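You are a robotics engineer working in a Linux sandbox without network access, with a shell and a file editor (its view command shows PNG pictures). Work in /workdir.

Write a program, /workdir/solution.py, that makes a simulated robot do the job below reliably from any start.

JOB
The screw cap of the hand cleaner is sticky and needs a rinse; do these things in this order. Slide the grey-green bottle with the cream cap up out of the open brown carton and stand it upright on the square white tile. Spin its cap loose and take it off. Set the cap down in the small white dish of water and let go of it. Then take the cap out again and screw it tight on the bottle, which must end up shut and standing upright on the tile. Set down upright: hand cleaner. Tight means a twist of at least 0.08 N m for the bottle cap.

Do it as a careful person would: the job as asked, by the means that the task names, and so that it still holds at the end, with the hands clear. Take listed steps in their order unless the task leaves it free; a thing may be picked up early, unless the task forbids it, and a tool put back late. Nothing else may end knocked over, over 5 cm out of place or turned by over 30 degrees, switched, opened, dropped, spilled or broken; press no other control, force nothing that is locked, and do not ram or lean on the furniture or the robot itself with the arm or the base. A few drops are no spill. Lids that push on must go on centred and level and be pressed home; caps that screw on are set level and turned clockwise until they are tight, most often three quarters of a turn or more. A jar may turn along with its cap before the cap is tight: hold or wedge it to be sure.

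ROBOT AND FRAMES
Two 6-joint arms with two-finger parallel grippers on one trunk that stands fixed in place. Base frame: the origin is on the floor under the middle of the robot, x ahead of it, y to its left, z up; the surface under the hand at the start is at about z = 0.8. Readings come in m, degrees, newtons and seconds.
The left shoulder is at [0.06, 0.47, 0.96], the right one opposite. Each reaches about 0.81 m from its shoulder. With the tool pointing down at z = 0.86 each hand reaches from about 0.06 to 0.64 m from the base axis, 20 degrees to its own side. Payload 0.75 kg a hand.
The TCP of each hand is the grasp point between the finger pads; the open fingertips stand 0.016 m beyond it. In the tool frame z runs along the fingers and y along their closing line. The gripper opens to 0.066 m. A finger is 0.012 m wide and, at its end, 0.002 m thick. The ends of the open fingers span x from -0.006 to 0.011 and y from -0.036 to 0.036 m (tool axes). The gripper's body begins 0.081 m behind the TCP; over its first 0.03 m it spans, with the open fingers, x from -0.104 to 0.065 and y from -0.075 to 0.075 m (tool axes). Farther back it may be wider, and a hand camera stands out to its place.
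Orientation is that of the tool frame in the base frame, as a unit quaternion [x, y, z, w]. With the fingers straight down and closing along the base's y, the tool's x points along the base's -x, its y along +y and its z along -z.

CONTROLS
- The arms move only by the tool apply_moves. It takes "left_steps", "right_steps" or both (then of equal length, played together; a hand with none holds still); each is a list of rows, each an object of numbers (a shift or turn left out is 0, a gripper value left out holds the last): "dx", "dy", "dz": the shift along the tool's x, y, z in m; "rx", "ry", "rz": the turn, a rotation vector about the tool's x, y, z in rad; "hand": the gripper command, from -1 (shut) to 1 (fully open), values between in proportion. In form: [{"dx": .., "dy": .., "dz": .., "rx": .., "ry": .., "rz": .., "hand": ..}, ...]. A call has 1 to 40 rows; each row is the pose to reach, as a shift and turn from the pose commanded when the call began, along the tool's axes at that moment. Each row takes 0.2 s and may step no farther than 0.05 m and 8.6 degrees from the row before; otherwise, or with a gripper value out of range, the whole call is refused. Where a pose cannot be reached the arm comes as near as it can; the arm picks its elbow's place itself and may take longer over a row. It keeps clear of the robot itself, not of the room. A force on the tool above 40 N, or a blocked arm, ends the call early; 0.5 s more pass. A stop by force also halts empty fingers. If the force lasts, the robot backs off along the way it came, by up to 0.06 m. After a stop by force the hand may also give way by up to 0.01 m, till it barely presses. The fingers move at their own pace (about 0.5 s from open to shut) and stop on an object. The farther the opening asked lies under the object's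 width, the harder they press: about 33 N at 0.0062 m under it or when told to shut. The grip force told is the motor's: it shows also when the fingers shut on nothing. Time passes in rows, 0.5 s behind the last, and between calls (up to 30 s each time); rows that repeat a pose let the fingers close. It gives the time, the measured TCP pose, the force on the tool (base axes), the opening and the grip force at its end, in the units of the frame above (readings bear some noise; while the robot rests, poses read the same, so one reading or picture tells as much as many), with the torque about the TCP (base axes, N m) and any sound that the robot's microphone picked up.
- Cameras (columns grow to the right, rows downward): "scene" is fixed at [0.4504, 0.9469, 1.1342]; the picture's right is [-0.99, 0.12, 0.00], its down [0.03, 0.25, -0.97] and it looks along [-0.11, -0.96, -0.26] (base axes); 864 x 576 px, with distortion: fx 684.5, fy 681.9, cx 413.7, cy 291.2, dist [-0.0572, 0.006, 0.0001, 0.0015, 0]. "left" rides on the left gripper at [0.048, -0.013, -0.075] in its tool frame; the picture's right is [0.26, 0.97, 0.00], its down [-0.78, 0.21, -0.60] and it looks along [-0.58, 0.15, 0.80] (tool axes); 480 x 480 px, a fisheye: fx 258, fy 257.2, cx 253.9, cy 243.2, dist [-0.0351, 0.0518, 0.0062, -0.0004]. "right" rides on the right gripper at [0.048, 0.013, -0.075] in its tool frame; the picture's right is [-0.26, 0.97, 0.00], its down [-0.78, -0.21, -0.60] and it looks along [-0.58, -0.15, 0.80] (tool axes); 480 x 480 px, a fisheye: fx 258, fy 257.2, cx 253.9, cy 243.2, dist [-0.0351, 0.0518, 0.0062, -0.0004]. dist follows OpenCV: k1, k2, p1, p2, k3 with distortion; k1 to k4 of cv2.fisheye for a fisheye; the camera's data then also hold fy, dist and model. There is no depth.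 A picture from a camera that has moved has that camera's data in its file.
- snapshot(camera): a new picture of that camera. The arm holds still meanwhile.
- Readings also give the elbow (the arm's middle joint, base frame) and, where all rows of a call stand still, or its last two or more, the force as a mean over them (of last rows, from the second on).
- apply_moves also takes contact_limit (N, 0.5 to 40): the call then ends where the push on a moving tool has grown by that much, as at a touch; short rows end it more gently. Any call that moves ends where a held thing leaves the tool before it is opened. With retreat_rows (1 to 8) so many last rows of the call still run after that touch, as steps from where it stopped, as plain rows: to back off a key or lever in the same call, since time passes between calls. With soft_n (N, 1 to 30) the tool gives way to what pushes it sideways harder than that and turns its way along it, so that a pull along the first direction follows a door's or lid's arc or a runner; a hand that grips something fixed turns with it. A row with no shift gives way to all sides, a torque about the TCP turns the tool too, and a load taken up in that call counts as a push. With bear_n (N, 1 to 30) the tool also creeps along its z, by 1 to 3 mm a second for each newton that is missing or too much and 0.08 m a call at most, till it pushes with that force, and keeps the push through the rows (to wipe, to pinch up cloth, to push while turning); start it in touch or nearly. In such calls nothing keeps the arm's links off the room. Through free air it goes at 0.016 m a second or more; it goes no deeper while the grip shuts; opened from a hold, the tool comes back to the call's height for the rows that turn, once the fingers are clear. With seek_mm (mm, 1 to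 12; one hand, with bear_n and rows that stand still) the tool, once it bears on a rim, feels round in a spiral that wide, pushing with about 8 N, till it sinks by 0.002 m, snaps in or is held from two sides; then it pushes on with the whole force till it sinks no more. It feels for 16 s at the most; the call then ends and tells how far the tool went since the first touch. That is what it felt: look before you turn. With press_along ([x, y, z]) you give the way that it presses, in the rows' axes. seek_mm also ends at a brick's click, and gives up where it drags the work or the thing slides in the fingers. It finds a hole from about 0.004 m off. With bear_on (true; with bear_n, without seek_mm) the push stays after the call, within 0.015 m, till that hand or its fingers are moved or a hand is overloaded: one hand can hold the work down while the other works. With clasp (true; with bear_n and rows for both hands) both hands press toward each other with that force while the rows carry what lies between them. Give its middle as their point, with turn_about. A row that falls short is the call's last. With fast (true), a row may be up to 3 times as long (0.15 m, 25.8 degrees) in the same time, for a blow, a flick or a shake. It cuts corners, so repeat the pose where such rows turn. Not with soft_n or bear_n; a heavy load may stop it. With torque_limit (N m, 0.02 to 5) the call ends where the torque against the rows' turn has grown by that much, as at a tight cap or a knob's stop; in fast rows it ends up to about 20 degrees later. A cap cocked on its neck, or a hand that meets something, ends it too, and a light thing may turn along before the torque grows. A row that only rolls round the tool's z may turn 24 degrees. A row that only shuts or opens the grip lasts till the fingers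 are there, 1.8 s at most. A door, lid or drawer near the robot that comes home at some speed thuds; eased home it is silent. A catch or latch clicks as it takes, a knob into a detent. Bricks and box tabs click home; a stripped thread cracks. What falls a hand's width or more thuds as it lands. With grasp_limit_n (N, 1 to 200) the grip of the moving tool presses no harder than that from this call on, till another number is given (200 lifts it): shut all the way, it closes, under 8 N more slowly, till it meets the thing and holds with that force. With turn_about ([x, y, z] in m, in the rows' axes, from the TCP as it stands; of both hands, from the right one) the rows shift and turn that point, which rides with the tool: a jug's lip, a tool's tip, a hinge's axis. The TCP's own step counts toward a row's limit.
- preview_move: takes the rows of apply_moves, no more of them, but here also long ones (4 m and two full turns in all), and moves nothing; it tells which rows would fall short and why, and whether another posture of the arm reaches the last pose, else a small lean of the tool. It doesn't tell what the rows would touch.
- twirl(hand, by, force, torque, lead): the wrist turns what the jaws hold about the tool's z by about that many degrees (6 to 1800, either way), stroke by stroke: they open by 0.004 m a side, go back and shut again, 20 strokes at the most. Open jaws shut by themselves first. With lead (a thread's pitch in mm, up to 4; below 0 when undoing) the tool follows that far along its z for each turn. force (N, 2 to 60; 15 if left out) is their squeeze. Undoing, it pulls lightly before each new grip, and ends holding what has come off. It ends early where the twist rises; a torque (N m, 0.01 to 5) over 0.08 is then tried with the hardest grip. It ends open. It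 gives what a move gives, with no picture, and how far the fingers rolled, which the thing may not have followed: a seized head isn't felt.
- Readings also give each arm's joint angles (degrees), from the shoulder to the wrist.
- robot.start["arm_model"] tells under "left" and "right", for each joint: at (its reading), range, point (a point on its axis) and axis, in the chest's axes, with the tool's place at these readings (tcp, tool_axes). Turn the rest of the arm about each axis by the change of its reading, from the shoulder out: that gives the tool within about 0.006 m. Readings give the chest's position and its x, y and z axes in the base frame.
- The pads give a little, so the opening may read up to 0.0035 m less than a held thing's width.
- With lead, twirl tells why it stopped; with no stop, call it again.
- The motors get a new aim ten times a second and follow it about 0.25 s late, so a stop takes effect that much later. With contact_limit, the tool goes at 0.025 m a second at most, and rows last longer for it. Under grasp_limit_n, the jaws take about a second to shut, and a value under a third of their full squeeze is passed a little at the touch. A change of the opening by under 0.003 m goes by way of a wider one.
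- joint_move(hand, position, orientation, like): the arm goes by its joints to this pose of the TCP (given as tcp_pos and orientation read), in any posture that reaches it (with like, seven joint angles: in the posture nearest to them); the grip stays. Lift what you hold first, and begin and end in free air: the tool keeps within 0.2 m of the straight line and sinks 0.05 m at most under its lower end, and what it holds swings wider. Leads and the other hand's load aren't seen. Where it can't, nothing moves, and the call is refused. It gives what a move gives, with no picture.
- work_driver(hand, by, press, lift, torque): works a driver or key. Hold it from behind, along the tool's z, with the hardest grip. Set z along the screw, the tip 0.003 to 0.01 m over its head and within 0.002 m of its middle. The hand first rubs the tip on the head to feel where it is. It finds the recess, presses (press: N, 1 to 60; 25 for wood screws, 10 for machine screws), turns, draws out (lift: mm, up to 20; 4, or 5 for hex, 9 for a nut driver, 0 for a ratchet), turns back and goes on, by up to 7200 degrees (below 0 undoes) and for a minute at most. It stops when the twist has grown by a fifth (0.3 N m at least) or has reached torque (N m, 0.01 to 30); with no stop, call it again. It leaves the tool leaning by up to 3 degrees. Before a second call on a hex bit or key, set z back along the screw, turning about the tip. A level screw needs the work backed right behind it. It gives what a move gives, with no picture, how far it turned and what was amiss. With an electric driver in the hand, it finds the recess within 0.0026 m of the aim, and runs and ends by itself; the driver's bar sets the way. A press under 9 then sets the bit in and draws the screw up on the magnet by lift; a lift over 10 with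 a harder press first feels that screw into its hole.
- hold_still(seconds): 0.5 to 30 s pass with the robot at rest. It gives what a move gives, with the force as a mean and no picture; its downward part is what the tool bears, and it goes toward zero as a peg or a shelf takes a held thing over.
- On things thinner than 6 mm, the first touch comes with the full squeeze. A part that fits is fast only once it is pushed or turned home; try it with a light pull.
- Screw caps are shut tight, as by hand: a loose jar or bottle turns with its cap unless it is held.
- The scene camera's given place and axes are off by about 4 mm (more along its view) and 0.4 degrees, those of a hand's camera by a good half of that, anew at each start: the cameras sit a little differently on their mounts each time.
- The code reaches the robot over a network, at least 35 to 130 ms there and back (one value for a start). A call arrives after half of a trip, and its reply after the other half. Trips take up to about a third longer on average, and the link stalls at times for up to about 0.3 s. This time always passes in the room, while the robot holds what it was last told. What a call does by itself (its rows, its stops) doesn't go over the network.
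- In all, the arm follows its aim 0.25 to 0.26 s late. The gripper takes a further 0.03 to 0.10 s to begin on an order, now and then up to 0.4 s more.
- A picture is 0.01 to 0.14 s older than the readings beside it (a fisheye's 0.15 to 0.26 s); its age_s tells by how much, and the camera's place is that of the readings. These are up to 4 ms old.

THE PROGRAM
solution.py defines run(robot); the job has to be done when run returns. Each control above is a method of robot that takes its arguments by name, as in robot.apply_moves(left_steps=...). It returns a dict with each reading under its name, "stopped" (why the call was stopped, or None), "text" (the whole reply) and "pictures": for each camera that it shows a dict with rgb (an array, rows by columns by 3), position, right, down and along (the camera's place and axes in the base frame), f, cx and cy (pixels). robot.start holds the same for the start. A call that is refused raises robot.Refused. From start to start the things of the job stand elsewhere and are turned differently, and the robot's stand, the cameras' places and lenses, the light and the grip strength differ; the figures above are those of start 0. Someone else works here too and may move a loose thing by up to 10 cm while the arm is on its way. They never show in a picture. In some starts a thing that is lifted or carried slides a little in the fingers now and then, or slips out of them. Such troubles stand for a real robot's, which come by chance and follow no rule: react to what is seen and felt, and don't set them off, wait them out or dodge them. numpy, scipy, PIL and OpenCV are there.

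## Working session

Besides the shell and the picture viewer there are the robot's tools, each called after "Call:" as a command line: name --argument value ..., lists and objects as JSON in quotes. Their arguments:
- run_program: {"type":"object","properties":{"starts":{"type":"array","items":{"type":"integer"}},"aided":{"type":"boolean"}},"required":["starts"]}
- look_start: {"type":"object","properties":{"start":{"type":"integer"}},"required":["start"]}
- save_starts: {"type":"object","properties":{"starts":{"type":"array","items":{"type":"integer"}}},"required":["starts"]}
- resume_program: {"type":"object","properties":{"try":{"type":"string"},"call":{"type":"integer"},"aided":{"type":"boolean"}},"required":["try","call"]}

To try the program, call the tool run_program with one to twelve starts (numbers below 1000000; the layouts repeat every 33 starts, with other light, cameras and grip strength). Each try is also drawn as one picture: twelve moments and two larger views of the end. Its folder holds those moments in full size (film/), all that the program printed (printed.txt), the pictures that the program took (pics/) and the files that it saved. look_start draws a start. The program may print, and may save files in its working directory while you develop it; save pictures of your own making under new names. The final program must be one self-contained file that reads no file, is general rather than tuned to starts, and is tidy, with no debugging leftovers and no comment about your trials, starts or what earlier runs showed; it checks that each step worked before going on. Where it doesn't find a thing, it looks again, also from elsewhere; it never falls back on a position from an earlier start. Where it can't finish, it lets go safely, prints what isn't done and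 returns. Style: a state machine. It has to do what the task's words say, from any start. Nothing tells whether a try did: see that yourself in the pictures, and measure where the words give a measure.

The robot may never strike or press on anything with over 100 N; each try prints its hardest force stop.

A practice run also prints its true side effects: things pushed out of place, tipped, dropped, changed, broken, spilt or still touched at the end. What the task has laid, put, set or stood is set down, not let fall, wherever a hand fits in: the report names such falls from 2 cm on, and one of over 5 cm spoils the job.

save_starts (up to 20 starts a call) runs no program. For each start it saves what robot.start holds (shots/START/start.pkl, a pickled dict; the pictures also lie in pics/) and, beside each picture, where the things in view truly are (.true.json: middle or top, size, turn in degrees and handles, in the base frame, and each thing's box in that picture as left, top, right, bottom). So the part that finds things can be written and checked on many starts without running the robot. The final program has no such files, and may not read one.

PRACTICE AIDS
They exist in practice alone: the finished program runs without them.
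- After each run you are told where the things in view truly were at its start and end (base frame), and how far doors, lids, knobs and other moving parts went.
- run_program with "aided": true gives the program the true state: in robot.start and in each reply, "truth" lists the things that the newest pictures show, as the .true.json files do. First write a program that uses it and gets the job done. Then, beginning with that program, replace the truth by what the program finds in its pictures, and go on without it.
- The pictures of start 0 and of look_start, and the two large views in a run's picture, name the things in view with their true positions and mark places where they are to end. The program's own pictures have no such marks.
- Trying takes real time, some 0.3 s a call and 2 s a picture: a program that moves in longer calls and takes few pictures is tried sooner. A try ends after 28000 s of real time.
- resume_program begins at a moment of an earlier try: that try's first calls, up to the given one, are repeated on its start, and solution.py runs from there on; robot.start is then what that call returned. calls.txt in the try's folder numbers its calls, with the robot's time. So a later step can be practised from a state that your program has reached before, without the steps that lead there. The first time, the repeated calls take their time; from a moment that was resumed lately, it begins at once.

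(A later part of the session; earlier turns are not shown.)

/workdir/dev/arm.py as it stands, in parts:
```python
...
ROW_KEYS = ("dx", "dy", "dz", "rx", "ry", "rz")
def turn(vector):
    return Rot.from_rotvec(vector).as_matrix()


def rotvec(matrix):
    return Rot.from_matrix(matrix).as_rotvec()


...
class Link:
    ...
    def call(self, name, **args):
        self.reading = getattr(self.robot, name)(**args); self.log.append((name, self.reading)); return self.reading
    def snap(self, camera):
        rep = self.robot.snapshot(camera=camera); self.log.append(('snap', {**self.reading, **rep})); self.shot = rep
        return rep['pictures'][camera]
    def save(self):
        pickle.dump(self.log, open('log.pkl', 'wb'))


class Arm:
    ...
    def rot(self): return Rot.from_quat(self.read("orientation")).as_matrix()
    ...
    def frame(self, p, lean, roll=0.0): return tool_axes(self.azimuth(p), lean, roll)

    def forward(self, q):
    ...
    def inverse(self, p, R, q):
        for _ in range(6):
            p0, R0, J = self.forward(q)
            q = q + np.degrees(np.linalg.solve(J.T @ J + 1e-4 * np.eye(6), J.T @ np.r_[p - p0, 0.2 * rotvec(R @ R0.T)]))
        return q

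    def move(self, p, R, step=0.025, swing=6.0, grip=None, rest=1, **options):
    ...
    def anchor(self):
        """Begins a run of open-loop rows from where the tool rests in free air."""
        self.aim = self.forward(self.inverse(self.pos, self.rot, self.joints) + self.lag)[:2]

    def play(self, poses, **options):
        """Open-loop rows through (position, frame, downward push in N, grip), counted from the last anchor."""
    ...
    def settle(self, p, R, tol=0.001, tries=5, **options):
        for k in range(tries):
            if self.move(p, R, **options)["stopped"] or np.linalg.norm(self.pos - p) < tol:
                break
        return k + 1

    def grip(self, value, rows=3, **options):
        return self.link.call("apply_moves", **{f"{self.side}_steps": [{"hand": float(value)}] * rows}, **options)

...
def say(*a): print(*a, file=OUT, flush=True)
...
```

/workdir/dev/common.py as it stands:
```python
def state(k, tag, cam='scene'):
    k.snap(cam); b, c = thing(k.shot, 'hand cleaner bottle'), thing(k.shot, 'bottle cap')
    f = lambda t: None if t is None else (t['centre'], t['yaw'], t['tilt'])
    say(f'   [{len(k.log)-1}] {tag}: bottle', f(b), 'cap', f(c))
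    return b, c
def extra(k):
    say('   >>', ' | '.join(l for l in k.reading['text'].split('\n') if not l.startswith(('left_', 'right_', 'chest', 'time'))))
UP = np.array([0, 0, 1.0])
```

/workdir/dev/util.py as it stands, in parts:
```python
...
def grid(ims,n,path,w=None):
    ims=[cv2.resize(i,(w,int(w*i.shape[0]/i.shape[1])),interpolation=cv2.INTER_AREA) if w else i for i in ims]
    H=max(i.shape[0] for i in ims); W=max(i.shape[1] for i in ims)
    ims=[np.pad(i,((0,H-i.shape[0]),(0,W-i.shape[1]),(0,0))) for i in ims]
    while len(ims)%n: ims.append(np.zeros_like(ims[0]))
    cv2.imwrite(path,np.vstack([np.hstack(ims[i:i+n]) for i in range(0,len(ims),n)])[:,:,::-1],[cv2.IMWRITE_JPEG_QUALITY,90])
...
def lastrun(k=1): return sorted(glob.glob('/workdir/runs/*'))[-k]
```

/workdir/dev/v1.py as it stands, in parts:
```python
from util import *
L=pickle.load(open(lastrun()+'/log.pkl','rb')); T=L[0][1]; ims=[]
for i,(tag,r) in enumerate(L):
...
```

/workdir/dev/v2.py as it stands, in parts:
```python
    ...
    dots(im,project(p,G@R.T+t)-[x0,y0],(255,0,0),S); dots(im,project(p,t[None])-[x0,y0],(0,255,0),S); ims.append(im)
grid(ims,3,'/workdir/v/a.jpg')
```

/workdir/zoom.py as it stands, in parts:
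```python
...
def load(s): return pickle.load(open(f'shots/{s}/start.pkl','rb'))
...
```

```bash
cd /workdir; cat $(ls -d runs/* | tail -1)/out.txt
```

```text
   [1] cap: bottle ([0.419, 0.095, 0.871], 71.0, 0) cap ([0.419, 0.095, 0.938], 71.0, 0)
press 51.0 [0.4191, 0.0949, 0.9494] [-5.  5. 12.] 0.0 0.0237 tilt [-0.4  0. ] None
turned 53.6 [0.4194, 0.0958, 0.9502] [-4.  5. 14.] -0.08 0.0237 tilt [-0.2  0.1] None
   [9] cap: bottle ([0.418, 0.096, 0.871], 72.0, 0) cap ([0.418, 0.096, 0.939], 136.0, 0)
press 62.5 [0.4175, 0.0973, 0.9514] [-2.  3. -0.] 0.0 0.0237 tilt [ 0.3 -0.1] None
turned 65.1 [0.4168, 0.0974, 0.9516] [ 8. -8.  4.] -0.07 0.0237 tilt [ 0.2 -0. ] None
   [17] cap: bottle ([0.417, 0.097, 0.871], 75.0, 0) cap ([0.417, 0.097, 0.939], -161.0, 0)
turned 76.6 [0.4146, 0.0986, 0.951] [-5.  5. -1.] -0.07 0.0238 tilt [-0.3  0.5] None
   [25] cap: bottle ([0.415, 0.1, 0.871], 77.0, 0) cap ([0.415, 0.1, 0.94], -96.0, 0)
turned 88.1 [0.4137, 0.1, 0.9527] [ 3. -3.  2.] -0.1 0.0231 tilt [ 0.2 -0.1] None
   [33] cap: bottle ([0.414, 0.1, 0.871], 78.0, 0) cap ([0.414, 0.1, 0.94], -31.0, 0)
turned 99.9 [0.4129, 0.1007, 0.9518] [ 8. -7.  3.] -0.04 0.0238 tilt [0.  0.2] None
   [41] cap: bottle ([0.413, 0.101, 0.871], 79.0, 0) cap ([0.413, 0.101, 0.941], 33.0, 0)
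turned 111.4 [0.4101, 0.1024, 0.9535] [ 14. -15.   9.] -0.06 0.0232 tilt [-0.2  0. ] None
   [49] cap: bottle ([0.41, 0.102, 0.871], 78.0, 0) cap ([0.41, 0.102, 0.941], 96.0, 0)
turned 122.9 [0.4085, 0.1028, 0.9509] [-6.  7.  8.] -0.03 0.0236 tilt [-0.1  0.1] None
   [57] cap: bottle ([0.409, 0.102, 0.871], 78.0, 0) cap ([0.409, 0.102, 0.941], 157.0, 0)
turned 133.4 [0.4074, 0.1032, 0.9533] [ 2. -2.  3.] -0.03 0.0236 tilt [0.2 0.1] None
   [64] cap: bottle ([0.409, 0.102, 0.871], 79.0, 0) cap ([0.409, 0.103, 0.941], -139.0, 0)
turned 145.2 [0.4075, 0.1031, 0.9509] [-1.  2.  0.] 0.0 0.0236 tilt [-0.  -0.2] None
   [72] cap: bottle ([0.409, 0.103, 0.871], 79.0, 0) cap ([0.409, 0.102, 0.941], -75.0, 0)
turned 154.7 [0.4102, 0.1014, 0.9535] [ 2. -3. 17.] -0.08 0.0237 tilt [0.  0.3] None
   [78] cap: bottle ([0.409, 0.102, 0.871], 79.0, 0) cap ([0.409, 0.102, 0.941], -12.0, 0)
turned 166.2 [0.4079, 0.1023, 0.9528] [ 2. -1.  5.] -0.01 0.0236 tilt [-0.2  0. ] None
   [86] cap: bottle ([0.409, 0.102, 0.871], 79.0, 0) cap ([0.408, 0.102, 0.941], 52.0, 0)
turned 177.8 [0.409, 0.1016, 0.9553] [ 4. -2. 14.] -0.04 0.0231 tilt [ 0.2 -0.1] None
   [94] cap: bottle ([0.409, 0.102, 0.871], 79.0, 0) cap ([0.409, 0.102, 0.941], 116.0, 0)
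turned 189.3 [0.4097, 0.1014, 0.9536] [-10.  10.   6.] -0.04 0.0231 tilt [0.  0.1] None
   [102] cap: bottle ([0.409, 0.102, 0.871], 79.0, 0) cap ([0.409, 0.103, 0.941], 180.0, 0)
turned 200.8 [0.408, 0.1019, 0.9567] [-6.  4.  7.] -0.09 0.0229 tilt [-0.5 -0.1] None
```

```bash
cd /workdir; cat > dev/e5.py <<'E'
def run(robot):
    k = Link(robot); L = Arm(k, 'left')
    def show(tag):
        l = k.reading; say(tag, l['time'], l['left_tcp_pos'], np.round(l['left_wrist_force']), l['left_ft_torque'][2], l['left_width'], 'tilt', np.round(np.degrees(L.rot[:2, 2]), 1), l['stopped'])
        if 'sound' in l['text'] or 'hear' in l['text']: extra(k)
    try:
        b, c = state(k, 'cap', 'left'); cap = np.array(c['centre']); p = cap + [0, 0, 0.0125]
        F = L.frame(cap, 0); spin = lambda a: turn([0, 0, np.radians(a)]) @ F
        L.settle(p, F, tries=3, swing=8, grip=0.15); state(k, 'at', 'left'); L.grip(-1); show('shut'); state(k, 'shut', 'left'); p = L.pos
        for dz in (0.008, 0.016, 0.03):
            L.settle(p + dz * UP, F, tries=2); show('up'); state(k, 'up', 'left')
        state(k, 'up'); neck = p
        dish = np.array([0.507, 0.289, 0.804]); q = dish + [0, 0, 0.17]; G = L.frame(dish, 0)
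        for dz in (0.17, 0.07, 0.035, 0.022, 0.018):
            L.settle(dish + dz * UP, G, tries=2); show('dish'); state(k, 'dish', 'left')
        L.grip(0.2); show('open'); state(k, 'open', 'left')
        L.settle(dish + 0.06 * UP, G, tries=2); show('clear'); b, c = state(k, 'clear', 'left'); state(k, 'clear')
        cap = np.array(c['centre']); L.settle(cap + 0.0125 * UP, G); show('at'); state(k, 'at', 'left'); L.grip(-1); show('shut'); state(k, 'shut', 'left')
        L.move(q, G); state(k, 'up', 'left')
        L.settle(neck + 0.025 * UP, spin(32), tries=3); show('over'); b, c = state(k, 'over', 'left')
        say('CALL', len(k.log) - 1)
    finally:
        k.save()
E
cat dev/arm.py dev/common.py dev/e5.py > solution.py; sed -n 105,108p runs/009_start1/calls.txt
```

```text
105 122.9 s apply_moves
106 124.7 s apply_moves
107 124.8 s snapshot
108 127.2 s apply_moves
```

Call:
resume_program --try "009_start1" --call 106 --aided true

```text
start 1: the program ran to its end; ended at 166 s after 50 calls; force stops 0; side effects: cleaner bottle/cap is still touched; picture: runs/010_start1/film.png
truly, at the start (base frame, m): hand cleaner bottle middle [0.495, -0.112, 0.869], turned 66.0 degrees; baking tile top [0.421, 0.102, 0.805], turned -132.0 degrees; bottle cap middle [0.495, -0.112, 0.936], turned 66.0 degrees; mixing dish top [0.507, 0.289, 0.804], turned -39.0 degrees; open carton middle [0.5, -0.12, 0.842], turned 90.0 degrees; baking tile middle [0.421, 0.102, 0.803], turned -132.0 degrees; mixing dish middle [0.507, 0.289, 0.813], turned -39.0 degrees; top left small parts cabinet drawer middle [0.65, 0.38, 1.048], slid to 0.0 (shut 0.0, open 0.125); second left small parts cabinet drawer middle [0.65, 0.38, 0.975], slid to 0.0 (shut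 0.0, open 0.125); marbled clay charm middle [0.649, 0.38, 0.96], turned 180.0 degrees; third left small parts cabinet drawer middle [0.65, 0.38, 0.902], slid to 0.0 (shut 0.0, open 0.125); clay mould pack middle [0.724, -0.242, 0.824], turned -43.0 degrees; marbled clay charm middle [0.649, 0.38, 0.887], turned 140.0 degrees; melamine board middle [0.692, -0.363, 0.802], turned 89.0 degrees
truly, at the end (base frame, m): hand cleaner bottle middle [0.409, 0.102, 0.871], turned 78.0 degrees; baking tile top [0.421, 0.102, 0.805], turned -132.0 degrees; bottle cap middle [0.407, 0.103, 0.965], turned -173.0 degrees; mixing dish top [0.505, 0.287, 0.804], turned -36.0 degrees; baking tile middle [0.421, 0.102, 0.803], turned -132.0 degrees; mixing dish middle [0.505, 0.287, 0.813], turned -36.0 degrees; open carton middle [0.5, -0.12, 0.842], turned 90.0 degrees; marbled clay charm middle [0.649, 0.38, 0.96], turned 180.0 degrees; second left small parts cabinet drawer middle [0.65, 0.38, 0.975], slid to 0.0 (shut 0.0, open 0.125); top left small parts cabinet drawer middle [0.65, 0.38, 1.048], slid to 0.0 (shut 0.0, open 0.125); third left small parts cabinet drawer middle [0.65, 0.38, 0.902], slid to 0.0 (shut 0.0, open 0.125); marbled clay charm middle [0.649, 0.38, 0.887], turned 140.0 degrees; copper mica jar middle [0.818, 0.026, 0.819], turned 25.0 degrees; clear plastic box middle [0.811, 0.006, 0.818], turned 64.0 degrees; clay block middle [0.822, 0.151, 0.808], turned 65.0 degrees
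truly, parts that move: top left small parts cabinet drawer slides from 0 (shut) to 125 (open) mm: 0 at the start, 0 to 0 on the way, 0 at the end; second left small parts cabinet drawer slides from 0 (shut) to 125 (open) mm: 0 at the start, 0 to 0 on the way, 0 at the end; third left small parts cabinet drawer slides from 0 (shut) to 125 (open) mm: 0 at the start, 0 to 0 on the way, 0 at the end
```

```bash
cd /workdir; cat $(ls -d runs/* | tail -1)/out.txt; cat > dev/v3.py <<'E'
from util import *; import sys
L=pickle.load(open(sys.argv[1]+'/log.pkl','rb')); ims=[]
for i in map(int,sys.argv[2:]):
    for c,p in L[i][1]['pictures'].items():
        im=p['rgb'].copy(); cv2.putText(im,str(i),(5,25),0,0.8,(0,255,255),2); ims.append(im if c!='scene' else cv2.resize(im,(480,320)))
grid(ims,4,'/workdir/v/a.jpg')
E
```

```text
   [1] cap: bottle ([0.409, 0.102, 0.871], 78.0, 0) cap ([0.409, 0.102, 0.941], 157.0, 0)
   [5] at: bottle ([0.409, 0.102, 0.871], 78.0, 0) cap ([0.409, 0.102, 0.941], 157.0, 0)
shut 129.9 [0.4089, 0.103, 0.9486] [ 4. -4. -0.] -0.02 0.0231 tilt [-0.6  0.6] None
   [7] shut: bottle ([0.409, 0.102, 0.871], 78.0, 0) cap ([0.41, 0.102, 0.942], 157.0, 1)
up 132.1 [0.4094, 0.1031, 0.9581] [ 6. -7.  5.] 0.02 0.0231 tilt [ 0.1 -0.3] None
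   [10] up: bottle ([0.409, 0.102, 0.871], 78.0, 0) cap ([0.41, 0.102, 0.951], 157.0, 2)
up 134.3 [0.4076, 0.1033, 0.9643] [ 4. -4.  5.] -0.05 0.0231 tilt [-0.2  0.2] None
   [13] up: bottle ([0.409, 0.102, 0.871], 78.0, 0) cap ([0.409, 0.102, 0.957], 157.0, 1)
up 136.4 [0.4085, 0.1029, 0.9782] [-1.  0. -7.] 0.03 0.0231 tilt [-0.2  0.2] None
   [16] up: bottle ([0.409, 0.102, 0.871], 78.0, 0) cap ([0.41, 0.102, 0.971], 157.0, 1)
   [17] up: bottle ([0.409, 0.102, 0.871], 78.0, 0) cap ([0.41, 0.102, 0.971], 157.0, 1)
dish 140.2 [0.5081, 0.2908, 0.9747] [ 4. -2.  6.] -0.04 0.0231 tilt [ 0.  -0.5] None
   [20] dish: bottle ([0.409, 0.102, 0.871], 78.0, 0) cap ([0.509, 0.29, 0.966], -178.0, 1)
dish 143.1 [0.5052, 0.2885, 0.8723] [-18.   6.  -1.] -0.01 0.0231 tilt [-0.   0.5] None
   [23] dish: bottle ([0.409, 0.102, 0.871], 78.0, 0) cap ([0.507, 0.288, 0.864], -178.0, 2)
dish 145.4 [0.507, 0.2897, 0.8352] [16. -4. -2.] 0.0 0.0231 tilt [-0.2 -0.1] None
   [26] dish: bottle ([0.409, 0.102, 0.871], 78.0, 0) cap ([0.508, 0.289, 0.827], -178.0, 1)
dish 147.4 [0.5081, 0.2887, 0.8266] [-16.   8.   2.] 0.0 0.0231 tilt [0.1 0.1] None
   [29] dish: bottle ([0.409, 0.102, 0.871], 78.0, 0) cap ([0.509, 0.287, 0.818], -179.0, 2)
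dish 148.5 [0.5069, 0.2889, 0.8224] [ 4. -2.  5.] -0.07 0.0231 tilt [ 0.4 -0.1] None
   [31] dish: bottle ([0.409, 0.102, 0.871], 78.0, 0) cap ([0.508, 0.288, 0.814], -178.0, 2)
open 151.0 [0.5059, 0.2888, 0.8225] [-7.  3. -2.] 0.04 0.0391 tilt [ 0.1 -0.1] None
   [33] open: bottle ([0.409, 0.102, 0.871], 78.0, 0) cap ([0.508, 0.287, 0.811], -177.0, 0)
clear 153.3 [0.5072, 0.2897, 0.8647] [-1.  1. -9.] 0.02 0.0391 tilt [-0.  -0.1] None
   [36] clear: bottle ([0.409, 0.102, 0.871], 78.0, 0) cap ([0.507, 0.287, 0.811], -176.0, 0)
   [37] clear: bottle ([0.409, 0.102, 0.871], 78.0, 0) cap ([0.507, 0.287, 0.811], -176.0, 0)
at 158.6 [0.5073, 0.2866, 0.8221] [16. -7. -4.] 0.07 0.0391 tilt [-0.2  0. ] None
   [43] at: bottle ([0.409, 0.102, 0.871], 78.0, 0) cap ([0.506, 0.286, 0.811], -175.0, 0)
shut 160.1 [0.5068, 0.287, 0.8214] [17. -7. -1.] -0.07 0.0234 tilt [-0.1  0. ] None
   [45] shut: bottle ([0.409, 0.102, 0.871], 78.0, 0) cap ([0.506, 0.287, 0.812], -175.0, 1)
   [47] up: bottle ([0.409, 0.102, 0.871], 78.0, 0) cap ([0.505, 0.289, 0.965], 179.0, 0)
over 166.1 [0.4089, 0.1028, 0.9737] [-14.  13.  -4.] 0.0 0.0232 tilt [ 0.1 -0. ] None
   [50] over: bottle ([0.409, 0.102, 0.871], 78.0, 0) cap ([0.407, 0.103, 0.965], -173.0, 0)
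CALL 50
```

```bash
cd /workdir/dev; python3 v3.py ../runs/010_start1 1 5 7 13 16 20 23 31 33 36 45 50
```

```text
(no output)
```

View /workdir/v/a.jpg

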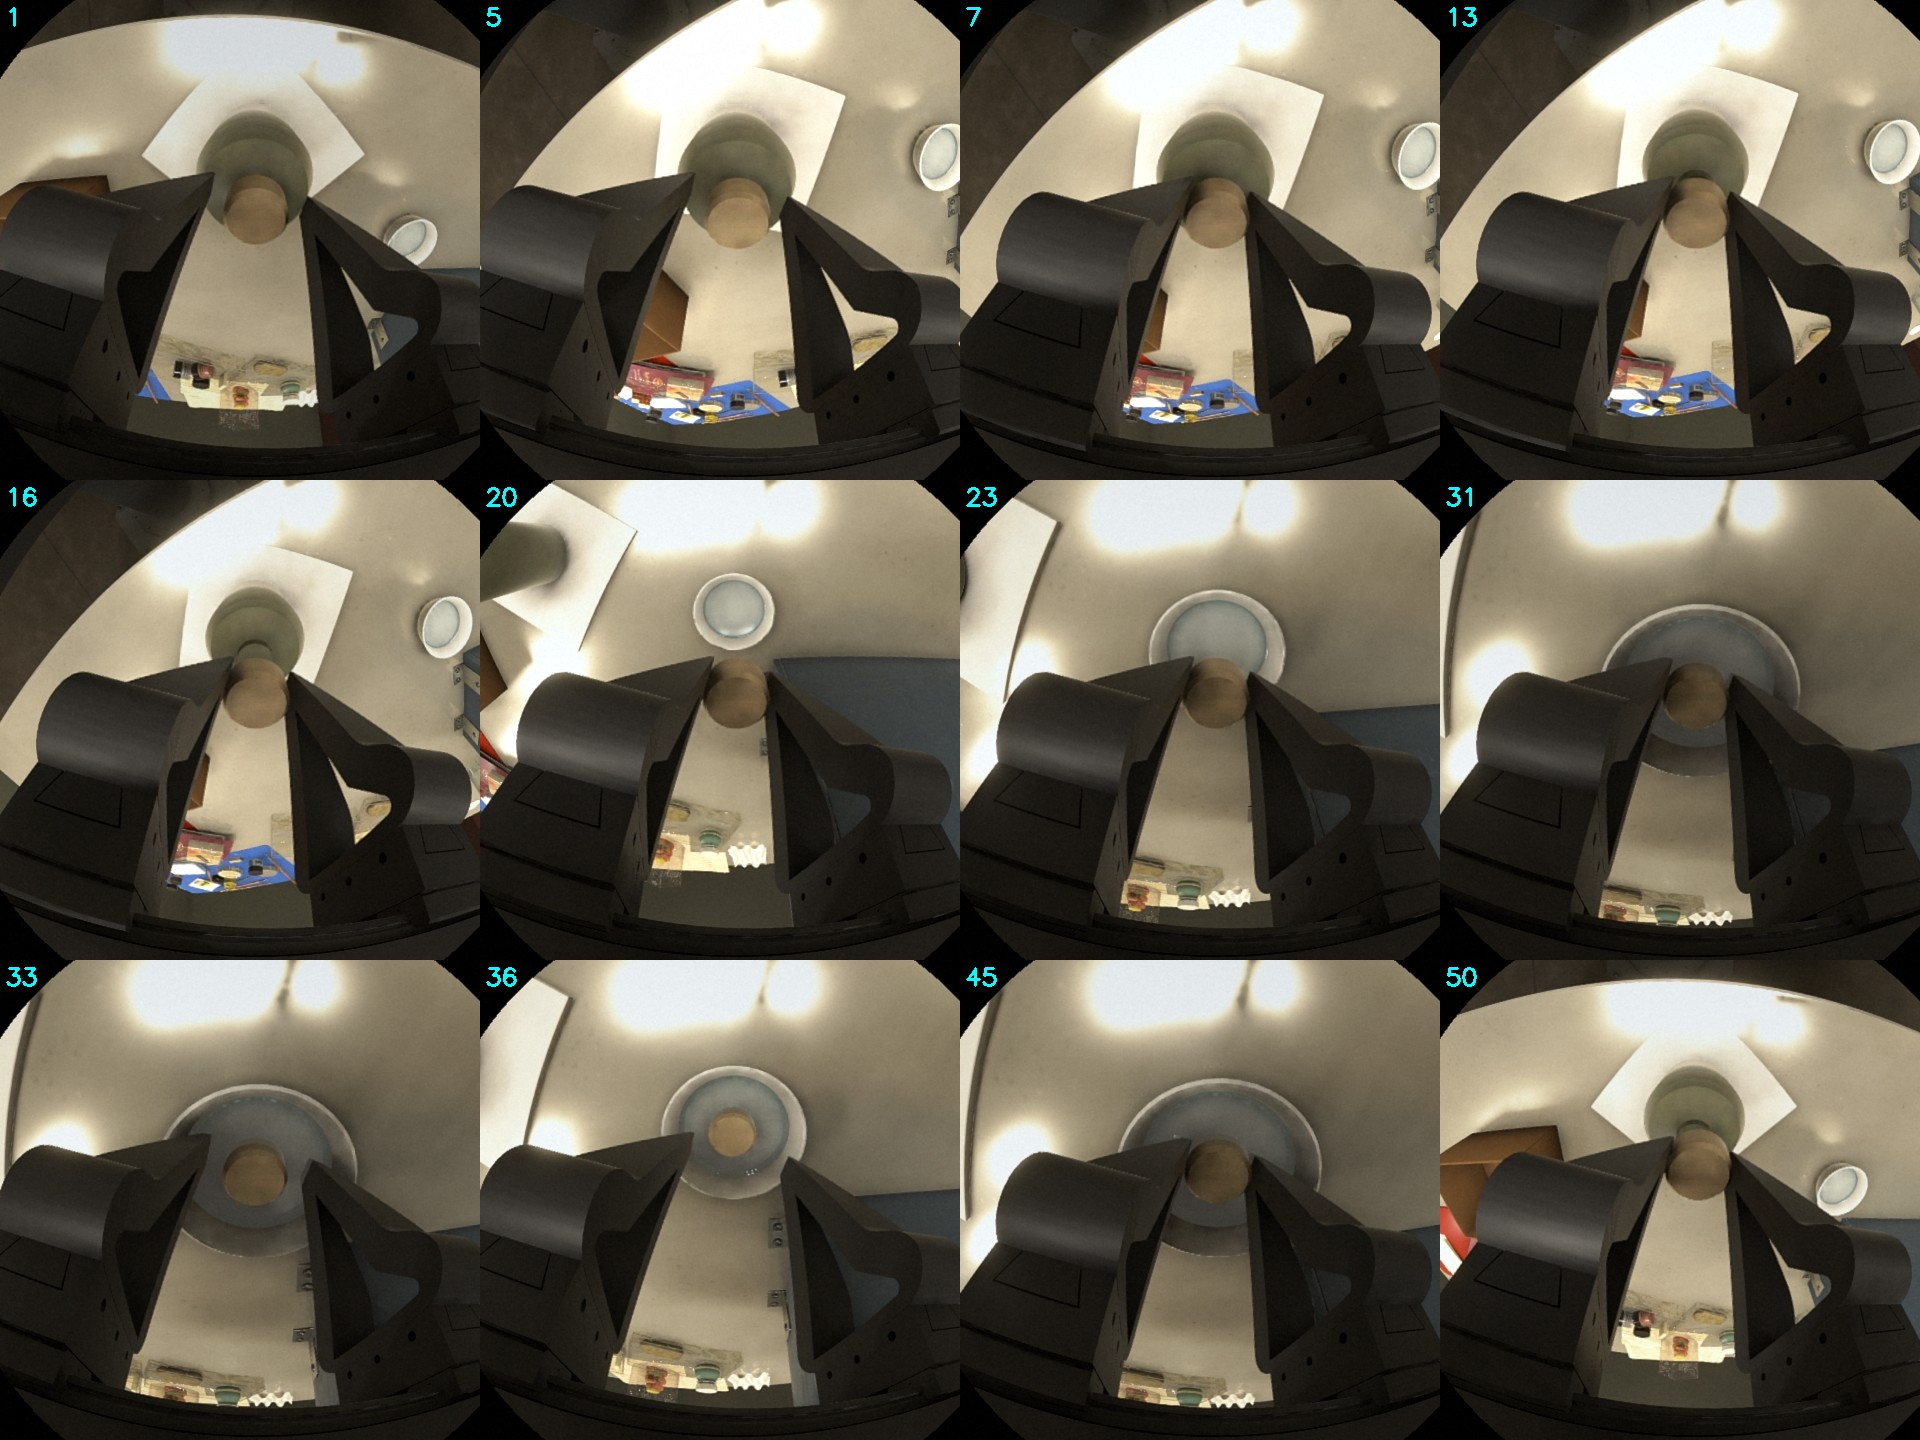

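```bash
cd /workdir; cat > dev/e5.py <<'E'
def run(robot):
    k = Link(robot); L = Arm(k, 'left')
    def show(tag):
        l = k.reading; say(tag, l['time'], l['left_tcp_pos'], np.round(l['left_wrist_force']), l['left_ft_torque'][2], l['left_width'], 'tilt', np.round(np.degrees(L.rot[:2, 2]), 1), l['stopped'])
        if 'sound' in l['text'] or 'hear' in l['text']: extra(k)
    try:
        b, c = state(k, 'cap', 'left'); off = L.pos - c['centre']; neck = np.r_[b['centre'][:2], 0.941]
        F = L.frame(neck, 0); spin = lambda a: turn([0, 0, np.radians(a)]) @ F
        for e in ([0.005, 0, 0], [0.003, 0, 0], [0, -0.004, 0], [0, 0.002, 0]):
            b, c = state(k, 'cap', 'left'); off = L.pos - c['centre']; neck = np.r_[b['centre'][:2], 0.941]
            p = neck + off + e
            L.settle(p + 0.011 * UP, spin(32), tries=3); state(k, f'above {e}', 'left')
            L.anchor(); L.play([(p + dz * UP, spin(32), 0, -1) for dz in (0.008, 0.005, 0.002, 0, 0)] + [(p, spin(32), f, -1) for f in (2, 4, 4)]); show('down'); state(k, 'down', 'left')
            if e[1] <= 0:
                L.play([(p + dz * UP, spin(32), 0, -1) for dz in (0, 0.005, 0.01, 0.015, 0.015)])
        for i in range(10):
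            push = 8
            L.play([(p, spin(32), push * f, -1) for f in (0.5, 1, 1)])
            L.play([(p, spin(-a), push, -1) for a in list(range(-24, 33, 8)) + [32, 32]]); show('turned')
            L.play([(p, spin(-32), push * f, -1) for f in (0.5, 0)] + [(p, spin(-32), 0, 0.15)] * 3)
            b, c = state(k, 'cap', 'left'); cap = np.array(c['centre']); p = cap + [0.001, -0.001, 0.0115]
            L.settle(p, spin(32), tries=2, swing=8, grip=0.15); L.anchor(); p = L.pos
            L.play([(p, spin(32), 0, -1)] * 3)
    finally:
        k.save()
E
cat dev/arm.py dev/common.py dev/e5.py > solution.py; tail -2 runs/010_start1/calls.txt
```

```text
155 166.1 s apply_moves
156 166.2 s snapshot
```

Call:
resume_program --try "010_start1" --call 155 --aided true

```text
start 1: the program ran to its end; ended at 294 s after 99 calls; force stops 0; side effects: cleaner bottle/cap is still touched; picture: runs/011_start1/film.png
truly, at the start (base frame, m): hand cleaner bottle middle [0.495, -0.112, 0.869], turned 66.0 degrees; baking tile top [0.421, 0.102, 0.805], turned -132.0 degrees; bottle cap middle [0.495, -0.112, 0.936], turned 66.0 degrees; mixing dish top [0.507, 0.289, 0.804], turned -39.0 degrees; open carton middle [0.5, -0.12, 0.842], turned 90.0 degrees; baking tile middle [0.421, 0.102, 0.803], turned -132.0 degrees; mixing dish middle [0.507, 0.289, 0.813], turned -39.0 degrees; top left small parts cabinet drawer middle [0.65, 0.38, 1.048], slid to 0.0 (shut 0.0, open 0.125); second left small parts cabinet drawer middle [0.65, 0.38, 0.975], slid to 0.0 (shut 0.0, open 0.125); marbled clay charm middle [0.649, 0.38, 0.96], turned 180.0 degrees; third left small parts cabinet drawer middle [0.65, 0.38, 0.902], slid to 0.0 (shut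 0.0, open 0.125); clay mould pack middle [0.724, -0.242, 0.824], turned -43.0 degrees; marbled clay charm middle [0.649, 0.38, 0.887], turned 140.0 degrees; melamine board middle [0.692, -0.363, 0.802], turned 89.0 degrees
truly, at the end (base frame, m): hand cleaner bottle middle [0.408, 0.113, 0.871], turned 147.0 degrees; baking tile top [0.421, 0.102, 0.805], turned -132.0 degrees; bottle cap middle [0.408, 0.113, 0.938], turned -85.0 degrees; mixing dish top [0.505, 0.287, 0.804], turned -36.0 degrees; baking tile middle [0.421, 0.102, 0.803], turned -132.0 degrees; mixing dish middle [0.505, 0.287, 0.813], turned -36.0 degrees; open carton middle [0.5, -0.12, 0.842], turned 90.0 degrees; marbled clay charm middle [0.649, 0.38, 0.96], turned 180.0 degrees; second left small parts cabinet drawer middle [0.65, 0.38, 0.975], slid to 0.0 (shut 0.0, open 0.125); third left small parts cabinet drawer middle [0.65, 0.38, 0.902], slid to 0.0 (shut 0.0, open 0.125); marbled clay charm middle [0.649, 0.38, 0.887], turned 140.0 degrees; top left small parts cabinet drawer middle [0.65, 0.38, 1.048], slid to 0.0 (shut 0.0, open 0.125); clear plastic box middle [0.811, 0.006, 0.818], turned 64.0 degrees; clay block middle [0.822, 0.151, 0.808], turned 65.0 degrees
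truly, parts that move: top left small parts cabinet drawer slides from 0 (shut) to 125 (open) mm: 0 at the start, 0 to 0 on the way, 0 at the end; second left small parts cabinet drawer slides from 0 (shut) to 125 (open) mm: 0 at the start, 0 to 0 on the way, 0 at the end; third left small parts cabinet drawer slides from 0 (shut) to 125 (open) mm: 0 at the start, 0 to 0 on the way, 0 at the end
```

```bash
cd /workdir; cat $(ls -d runs/* | tail -1)/out.txt
```

```text
   [1] cap: bottle ([0.409, 0.102, 0.871], 78.0, 0) cap ([0.409, 0.103, 0.966], -167.0, 0)
   [2] cap: bottle ([0.409, 0.102, 0.871], 78.0, 0) cap ([0.409, 0.103, 0.966], -167.0, 0)
   [6] above [0.005, 0, 0]: bottle ([0.409, 0.102, 0.871], 78.0, 0) cap ([0.414, 0.103, 0.945], -167.0, 1)
down 171.5 [0.4153, 0.1016, 0.9519] [ 1. -1. -3.] -0.03 0.0234 tilt [ 0.3 -0.2] None
   [8] down: bottle ([0.409, 0.102, 0.871], 78.0, 0) cap ([0.415, 0.102, 0.944], -167.0, 1)
   [10] cap: bottle ([0.409, 0.102, 0.871], 78.0, 0) cap ([0.415, 0.102, 0.956], -167.0, 1)
   [14] above [0.003, 0, 0]: bottle ([0.409, 0.102, 0.871], 78.0, 0) cap ([0.412, 0.101, 0.955], -167.0, 1)
down 178.6 [0.4136, 0.0994, 0.9515] [ 1. -2.  8.] 0.02 0.0232 tilt [ 0.2 -0.5] None
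   [16] down: bottle ([0.409, 0.102, 0.871], 78.0, 0) cap ([0.413, 0.1, 0.943], -168.0, 1)
   [18] cap: bottle ([0.409, 0.102, 0.871], 78.0, 0) cap ([0.411, 0.101, 0.953], -168.0, 2)
   [20] above [0, -0.004, 0]: bottle ([0.409, 0.102, 0.871], 78.0, 0) cap ([0.409, 0.098, 0.952], -167.0, 1)
down 183.7 [0.4091, 0.0973, 0.9535] [ 2. -1.  1.] -0.01 0.0232 tilt [ 0.5 -0.4] None
   [22] down: bottle ([0.409, 0.102, 0.871], 78.0, 0) cap ([0.409, 0.098, 0.946], -167.0, 1)
   [24] cap: bottle ([0.409, 0.102, 0.871], 78.0, 0) cap ([0.407, 0.099, 0.958], -168.0, 1)
   [28] above [0, 0.002, 0]: bottle ([0.409, 0.102, 0.871], 78.0, 0) cap ([0.41, 0.104, 0.952], -167.0, 1)
down 190.8 [0.4106, 0.1019, 0.9544] [-3.  3.  3.] -0.02 0.0232 tilt [ 0.2 -0.5] None
   [30] down: bottle ([0.409, 0.102, 0.871], 78.0, 0) cap ([0.41, 0.102, 0.946], -167.0, 1)
turned 194.7 [0.4099, 0.1021, 0.9485] [ 7. -8. 11.] 0.08 0.0232 tilt [-0.2  0.1] None
   [34] cap: bottle ([0.409, 0.103, 0.871], 77.0, 0) cap ([0.409, 0.103, 0.94], 128.0, 0)
turned 204.2 [0.4097, 0.1033, 0.9522] [ 9. -9.  3.] 0.07 0.0238 tilt [0.2 0. ] None
   [40] cap: bottle ([0.409, 0.104, 0.871], 32.0, 0) cap ([0.409, 0.104, 0.94], 66.0, 0)
turned 214.5 [0.4099, 0.1035, 0.9482] [ 3. -4. 12.] 0.04 0.0232 tilt [0.1 0.1] None
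   [47] cap: bottle ([0.409, 0.104, 0.871], 32.0, 0) cap ([0.409, 0.104, 0.94], -1.0, 0)
turned 225.0 [0.4101, 0.1023, 0.9541] [-7.  8.  6.] 0.04 0.0231 tilt [-0.1 -0.1] None
   [54] cap: bottle ([0.409, 0.104, 0.871], 32.0, 0) cap ([0.409, 0.104, 0.939], -65.0, 0)
turned 235.4 [0.4097, 0.1027, 0.9516] [ 11. -13.  14.] 0.05 0.0232 tilt [0. 0.] None
   [61] cap: bottle ([0.409, 0.105, 0.871], 32.0, 0) cap ([0.409, 0.105, 0.939], -127.0, 0)
turned 245.7 [0.4097, 0.103, 0.9515] [ 9. -9.  7.] 0.07 0.0234 tilt [-0.1 -0.3] None
   [68] cap: bottle ([0.409, 0.106, 0.871], -5.0, 0) cap ([0.409, 0.106, 0.938], 170.0, 0)
turned 255.8 [0.4094, 0.1076, 0.9469] [ 2. -2.  7.] 0.12 0.024 tilt [0.1 0.3] None
   [75] cap: bottle ([0.409, 0.108, 0.871], -23.0, 0) cap ([0.409, 0.108, 0.938], 107.0, 0)
turned 266.2 [0.4098, 0.1089, 0.948] [-0.  1.  0.] 0.12 0.0236 tilt [0.3 0.2] None
   [82] cap: bottle ([0.408, 0.111, 0.871], -86.0, 0) cap ([0.408, 0.111, 0.938], 43.0, 0)
turned 276.6 [0.4086, 0.1107, 0.9501] [-4.  5.  0.] 0.04 0.0237 tilt [0.1 0.1] None
   [89] cap: bottle ([0.407, 0.113, 0.871], -149.0, 0) cap ([0.407, 0.113, 0.938], -20.0, 0)
turned 287.1 [0.4076, 0.112, 0.95] [-8.  8.  1.] 0.01 0.0237 tilt [-0.2 -0. ] None
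   [96] cap: bottle ([0.408, 0.113, 0.871], 147.0, 0) cap ([0.408, 0.113, 0.938], -84.0, 0)
```

```bash
cd /workdir; cat > dev/e6.py <<'E'
def run(robot):
    k = Link(robot); rng = np.random.default_rng(1); a = Arm(k, 'left'); rec = []
    r = Arm(k, 'right'); p = np.array([0.28, -0.42, 1.08]); r.move(p, r.frame(p, 10), step=0.04)
    for c, lean in ((np.array([0.38, 0.25, 0.96]), 0), (np.array([0.45, 0.10, 0.96]), 0), (np.array([0.45, 0.25, 0.87]), 0), (np.array([0.50, -0.06, 1.02]), 65)):
        if lean: p = np.array([0.42, 0.15, 1.03]); a.move(p, a.frame(p, 30))
        a.move(c, a.frame(c, lean)); a.lag[:] = 0
        q0 = a.inverse(a.pos, a.rot, a.joints); cmd = q0.copy(); R = []
        for j, amp in ((1, 3.2), (2, 2.2), (4, 1.2)):
            for f in (0.5, 0.75, 1.0, 0.6, 0.2, -0.1, -0.3, -0.5, -0.75, -0.3, 0.1, 0.3, 0.5):
                new = cmd.copy(); new[j] = q0[j] + f * amp
                p0, R0, _ = a.forward(cmd); p1, R1, _ = a.forward(new); cmd = new
                row = dict(zip(ROW_KEYS, map(float, np.r_[R0.T @ (p1 - p0), rotvec(R0.T @ R1)])))
                k.call('apply_moves', left_steps=[row] * 2); R.append((j, cmd - q0, a.inverse(a.pos, a.rot, a.joints) - q0, k.reading['left_wrist_force'], k.reading['left_ft_torque']))
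        rec.append((c, lean, q0, R))
    pickle.dump(rec, open('rec.pkl', 'wb'))
E
cat dev/arm.py dev/common.py dev/e6.py > solution.py
cat > dev/a4.py <<'E'
from util import *
np.set_printoptions(precision=2,suppress=True,linewidth=200)
for c,lean,q0,R in pickle.load(open(lastrun()+'/rec.pkl','rb')):
    print(c,lean,q0)
    for J in (1,2,4):
        X=np.array([(r[1][J],r[2][J]) for r in R if r[0]==J]); print('  j',J,'q',X[:,1],'\n      lag',X[:,0]-X[:,1])
E
```

```text
(no output)
```

Call:
run_program --starts '[30]' --aided true

```text
start 30: the program ran to its end; ended at 161 s after 162 calls; force stops 0; side effects: none; picture: runs/012_start30/film.png
truly, at the start (base frame, m): hand cleaner bottle middle [0.545, -0.062, 0.869], turned 66.0 degrees; baking tile top [0.457, 0.126, 0.805], turned -176.0 degrees; bottle cap middle [0.545, -0.062, 0.936], turned 66.0 degrees; mixing dish top [0.553, 0.417, 0.804], turned -108.0 degrees; baking tile middle [0.457, 0.126, 0.803], turned -176.0 degrees
truly, at the end (base frame, m): hand cleaner bottle middle [0.545, -0.062, 0.869], turned 66.0 degrees; baking tile top [0.457, 0.126, 0.805], turned -176.0 degrees; bottle cap middle [0.545, -0.062, 0.936], turned 66.0 degrees; mixing dish top [0.553, 0.417, 0.804], turned -108.0 degrees; open carton middle [0.55, -0.07, 0.842], turned 90.0 degrees; baking tile middle [0.457, 0.126, 0.803], turned -176.0 degrees; clay mould pack middle [0.774, -0.191, 0.824], turned -43.0 degrees; melamine board middle [0.742, -0.313, 0.802], turned 89.0 degrees; letter stamp middle [0.801, -0.311, 0.843], turned 41.0 degrees; letter stamp middle [0.814, -0.298, 0.851], turned 41.0 degrees; letter stamp middle [0.807, -0.305, 0.843], turned 41.0 degrees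; letter stamp middle [0.82, -0.292, 0.851], turned 41.0 degrees; letter stamp middle [0.814, -0.299, 0.843], turned 41.0 degrees; letter stamp middle [0.827, -0.286, 0.851], turned 41.0 degrees; letter stamp middle [0.801, -0.312, 0.834], turned 41.0 degrees; letter stamp middle [0.82, -0.292, 0.843], turned 41.0 degrees
truly, parts that move: second left small parts cabinet drawer slides from 0 (shut) to 125 (open) mm: 0 at the start, 0 to 0 on the way, 0 at the end; third left small parts cabinet drawer slides from 0 (shut) to 125 (open) mm: 0 at the start, 0 to 0 on the way, 0 at the end; top left small parts cabinet drawer slides from 0 (shut) to 125 (open) mm: 0 at the start, 0 to 0 on the way, 0 at the end; bottom left small parts cabinet drawer slides from 0 (shut) to 125 (open) mm: 0 at the start, 0 to 0 on the way, 0 at the end; second second small parts cabinet drawer slides from 0 (shut) to 125 (open) mm: 0 at the start, 0 to 0 on the way, 0 at the end; third second small parts cabinet drawer slides from 0 (shut) to 125 (open) mm: 0 at the start, 0 to 0 on the way, 0 at the end; top second small parts cabinet drawer slides from 0 (shut) to 125 (open) mm: 0 at the start, 0 to 0 on the way, 0 at the end; bottom second small parts cabinet drawer slides from 0 (shut) to 125 (open) mm: 0 at the start, 0 to 0 on the way, 0 at the end
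```

```bash
cd /workdir/dev; python3 a4.py
```

```text
[0.38 0.25 0.96] 0 [34.66  8.82 98.66  0.18 73.11  0.24]
  j 1 q [ 1.19  2.23  3.02  2.96  2.85  2.04  1.12  0.38 -0.64 -0.67  0.19  0.77  1.65] 
      lag [ 0.41  0.17  0.18 -1.04 -2.21 -2.36 -2.08 -1.98 -1.76 -0.29  0.13  0.19 -0.05]
  j 2 q [ 1.46  1.82  2.46  1.89  1.51  0.66  0.33 -0.27 -0.79 -0.29  0.61  0.88  1.39] 
      lag [-0.36 -0.17 -0.26 -0.57 -1.07 -0.88 -0.99 -0.83 -0.86 -0.37 -0.39 -0.22 -0.29]
  j 4 q [-0.12  0.21  0.57  0.2   0.17 -0.22 -0.47 -0.7  -1.12 -1.07 -0.46 -0.48  0.1 ] 
      lag [0.72 0.69 0.63 0.52 0.07 0.1  0.11 0.1  0.22 0.71 0.58 0.84 0.5 ]
[0.45 0.1  0.96] 0 [43.44 40.46 49.17  0.13 91.36  0.05]
  j 1 q [1.38 2.35 3.57 3.61 3.58 2.89 2.   1.56 0.59 0.67 0.68 1.24 1.37] 
      lag [ 0.22  0.05 -0.37 -1.69 -2.94 -3.21 -2.96 -3.16 -2.99 -1.63 -0.36 -0.28  0.23]
  j 2 q [-0.24  0.97  1.06  0.81 -0.5  -1.48 -1.7  -2.46 -2.77 -1.68 -1.34 -0.75 -0.58] 
      lag [1.34 0.68 1.14 0.51 0.94 1.26 1.04 1.36 1.12 1.02 1.56 1.41 1.68]
  j 4 q [ 1.42  1.47  1.87  1.71  0.79  0.77  0.37  0.35 -0.25  0.31  0.89  0.92  0.9 ] 
      lag [-0.82 -0.57 -0.67 -0.99 -0.55 -0.89 -0.73 -0.95 -0.65 -0.67 -0.77 -0.56 -0.3 ]
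[0.45 0.25 0.87] 0 [29.42 25.67 92.28  0.2  63.25 -0.28]
  j 1 q [ 0.06  0.32  0.83  0.84  0.35 -0.28 -1.03 -1.61 -2.23 -2.31 -1.95 -1.37 -0.91] 
      lag [ 1.54  2.08  2.37  1.08  0.29 -0.04  0.07  0.01 -0.17  1.35  2.27  2.33  2.51]
  j 2 q [ 1.21  1.65  2.45  2.22  1.34  0.61  0.38 -0.13 -0.77 -0.37  0.5   0.85  1.11] 
      lag [-0.11 -0.   -0.25 -0.9  -0.9  -0.83 -1.04 -0.97 -0.88 -0.29 -0.28 -0.19 -0.01]
  j 4 q [ 0.06  0.4   0.59  0.72  0.47  0.2  -0.31 -0.46 -0.73 -0.76  0.16  0.15  0.11] 
      lag [ 0.54  0.5   0.61  0.   -0.23 -0.32 -0.05 -0.14 -0.17  0.4  -0.04  0.21  0.49]
[ 0.5  -0.06  1.02] 65 [50.48 34.02 69.27 -0.32 11.64 -0.19]
  j 1 q [1.56 2.28 3.07 3.14 3.09 2.21 1.83 1.01 0.29 0.25 0.29 0.92 1.51] 
      lag [ 0.04  0.12  0.13 -1.22 -2.45 -2.53 -2.79 -2.61 -2.69 -1.21  0.03  0.04  0.09]
  j 2 q [ 0.43  0.58  1.05  0.79 -0.04 -0.66 -1.01 -1.39 -2.01 -1.24 -0.46  0.42  0.42] 
      lag [0.67 1.07 1.15 0.53 0.48 0.44 0.35 0.29 0.36 0.58 0.68 0.24 0.68]
  j 4 q [ 0.04  0.44  0.56  0.78  0.15  0.12  0.15 -0.45 -1.08 -0.9   0.08  0.07  0.05] 
      lag [ 0.56  0.46  0.64 -0.06  0.09 -0.24 -0.51 -0.15  0.18  0.54  0.04  0.29  0.55]
```

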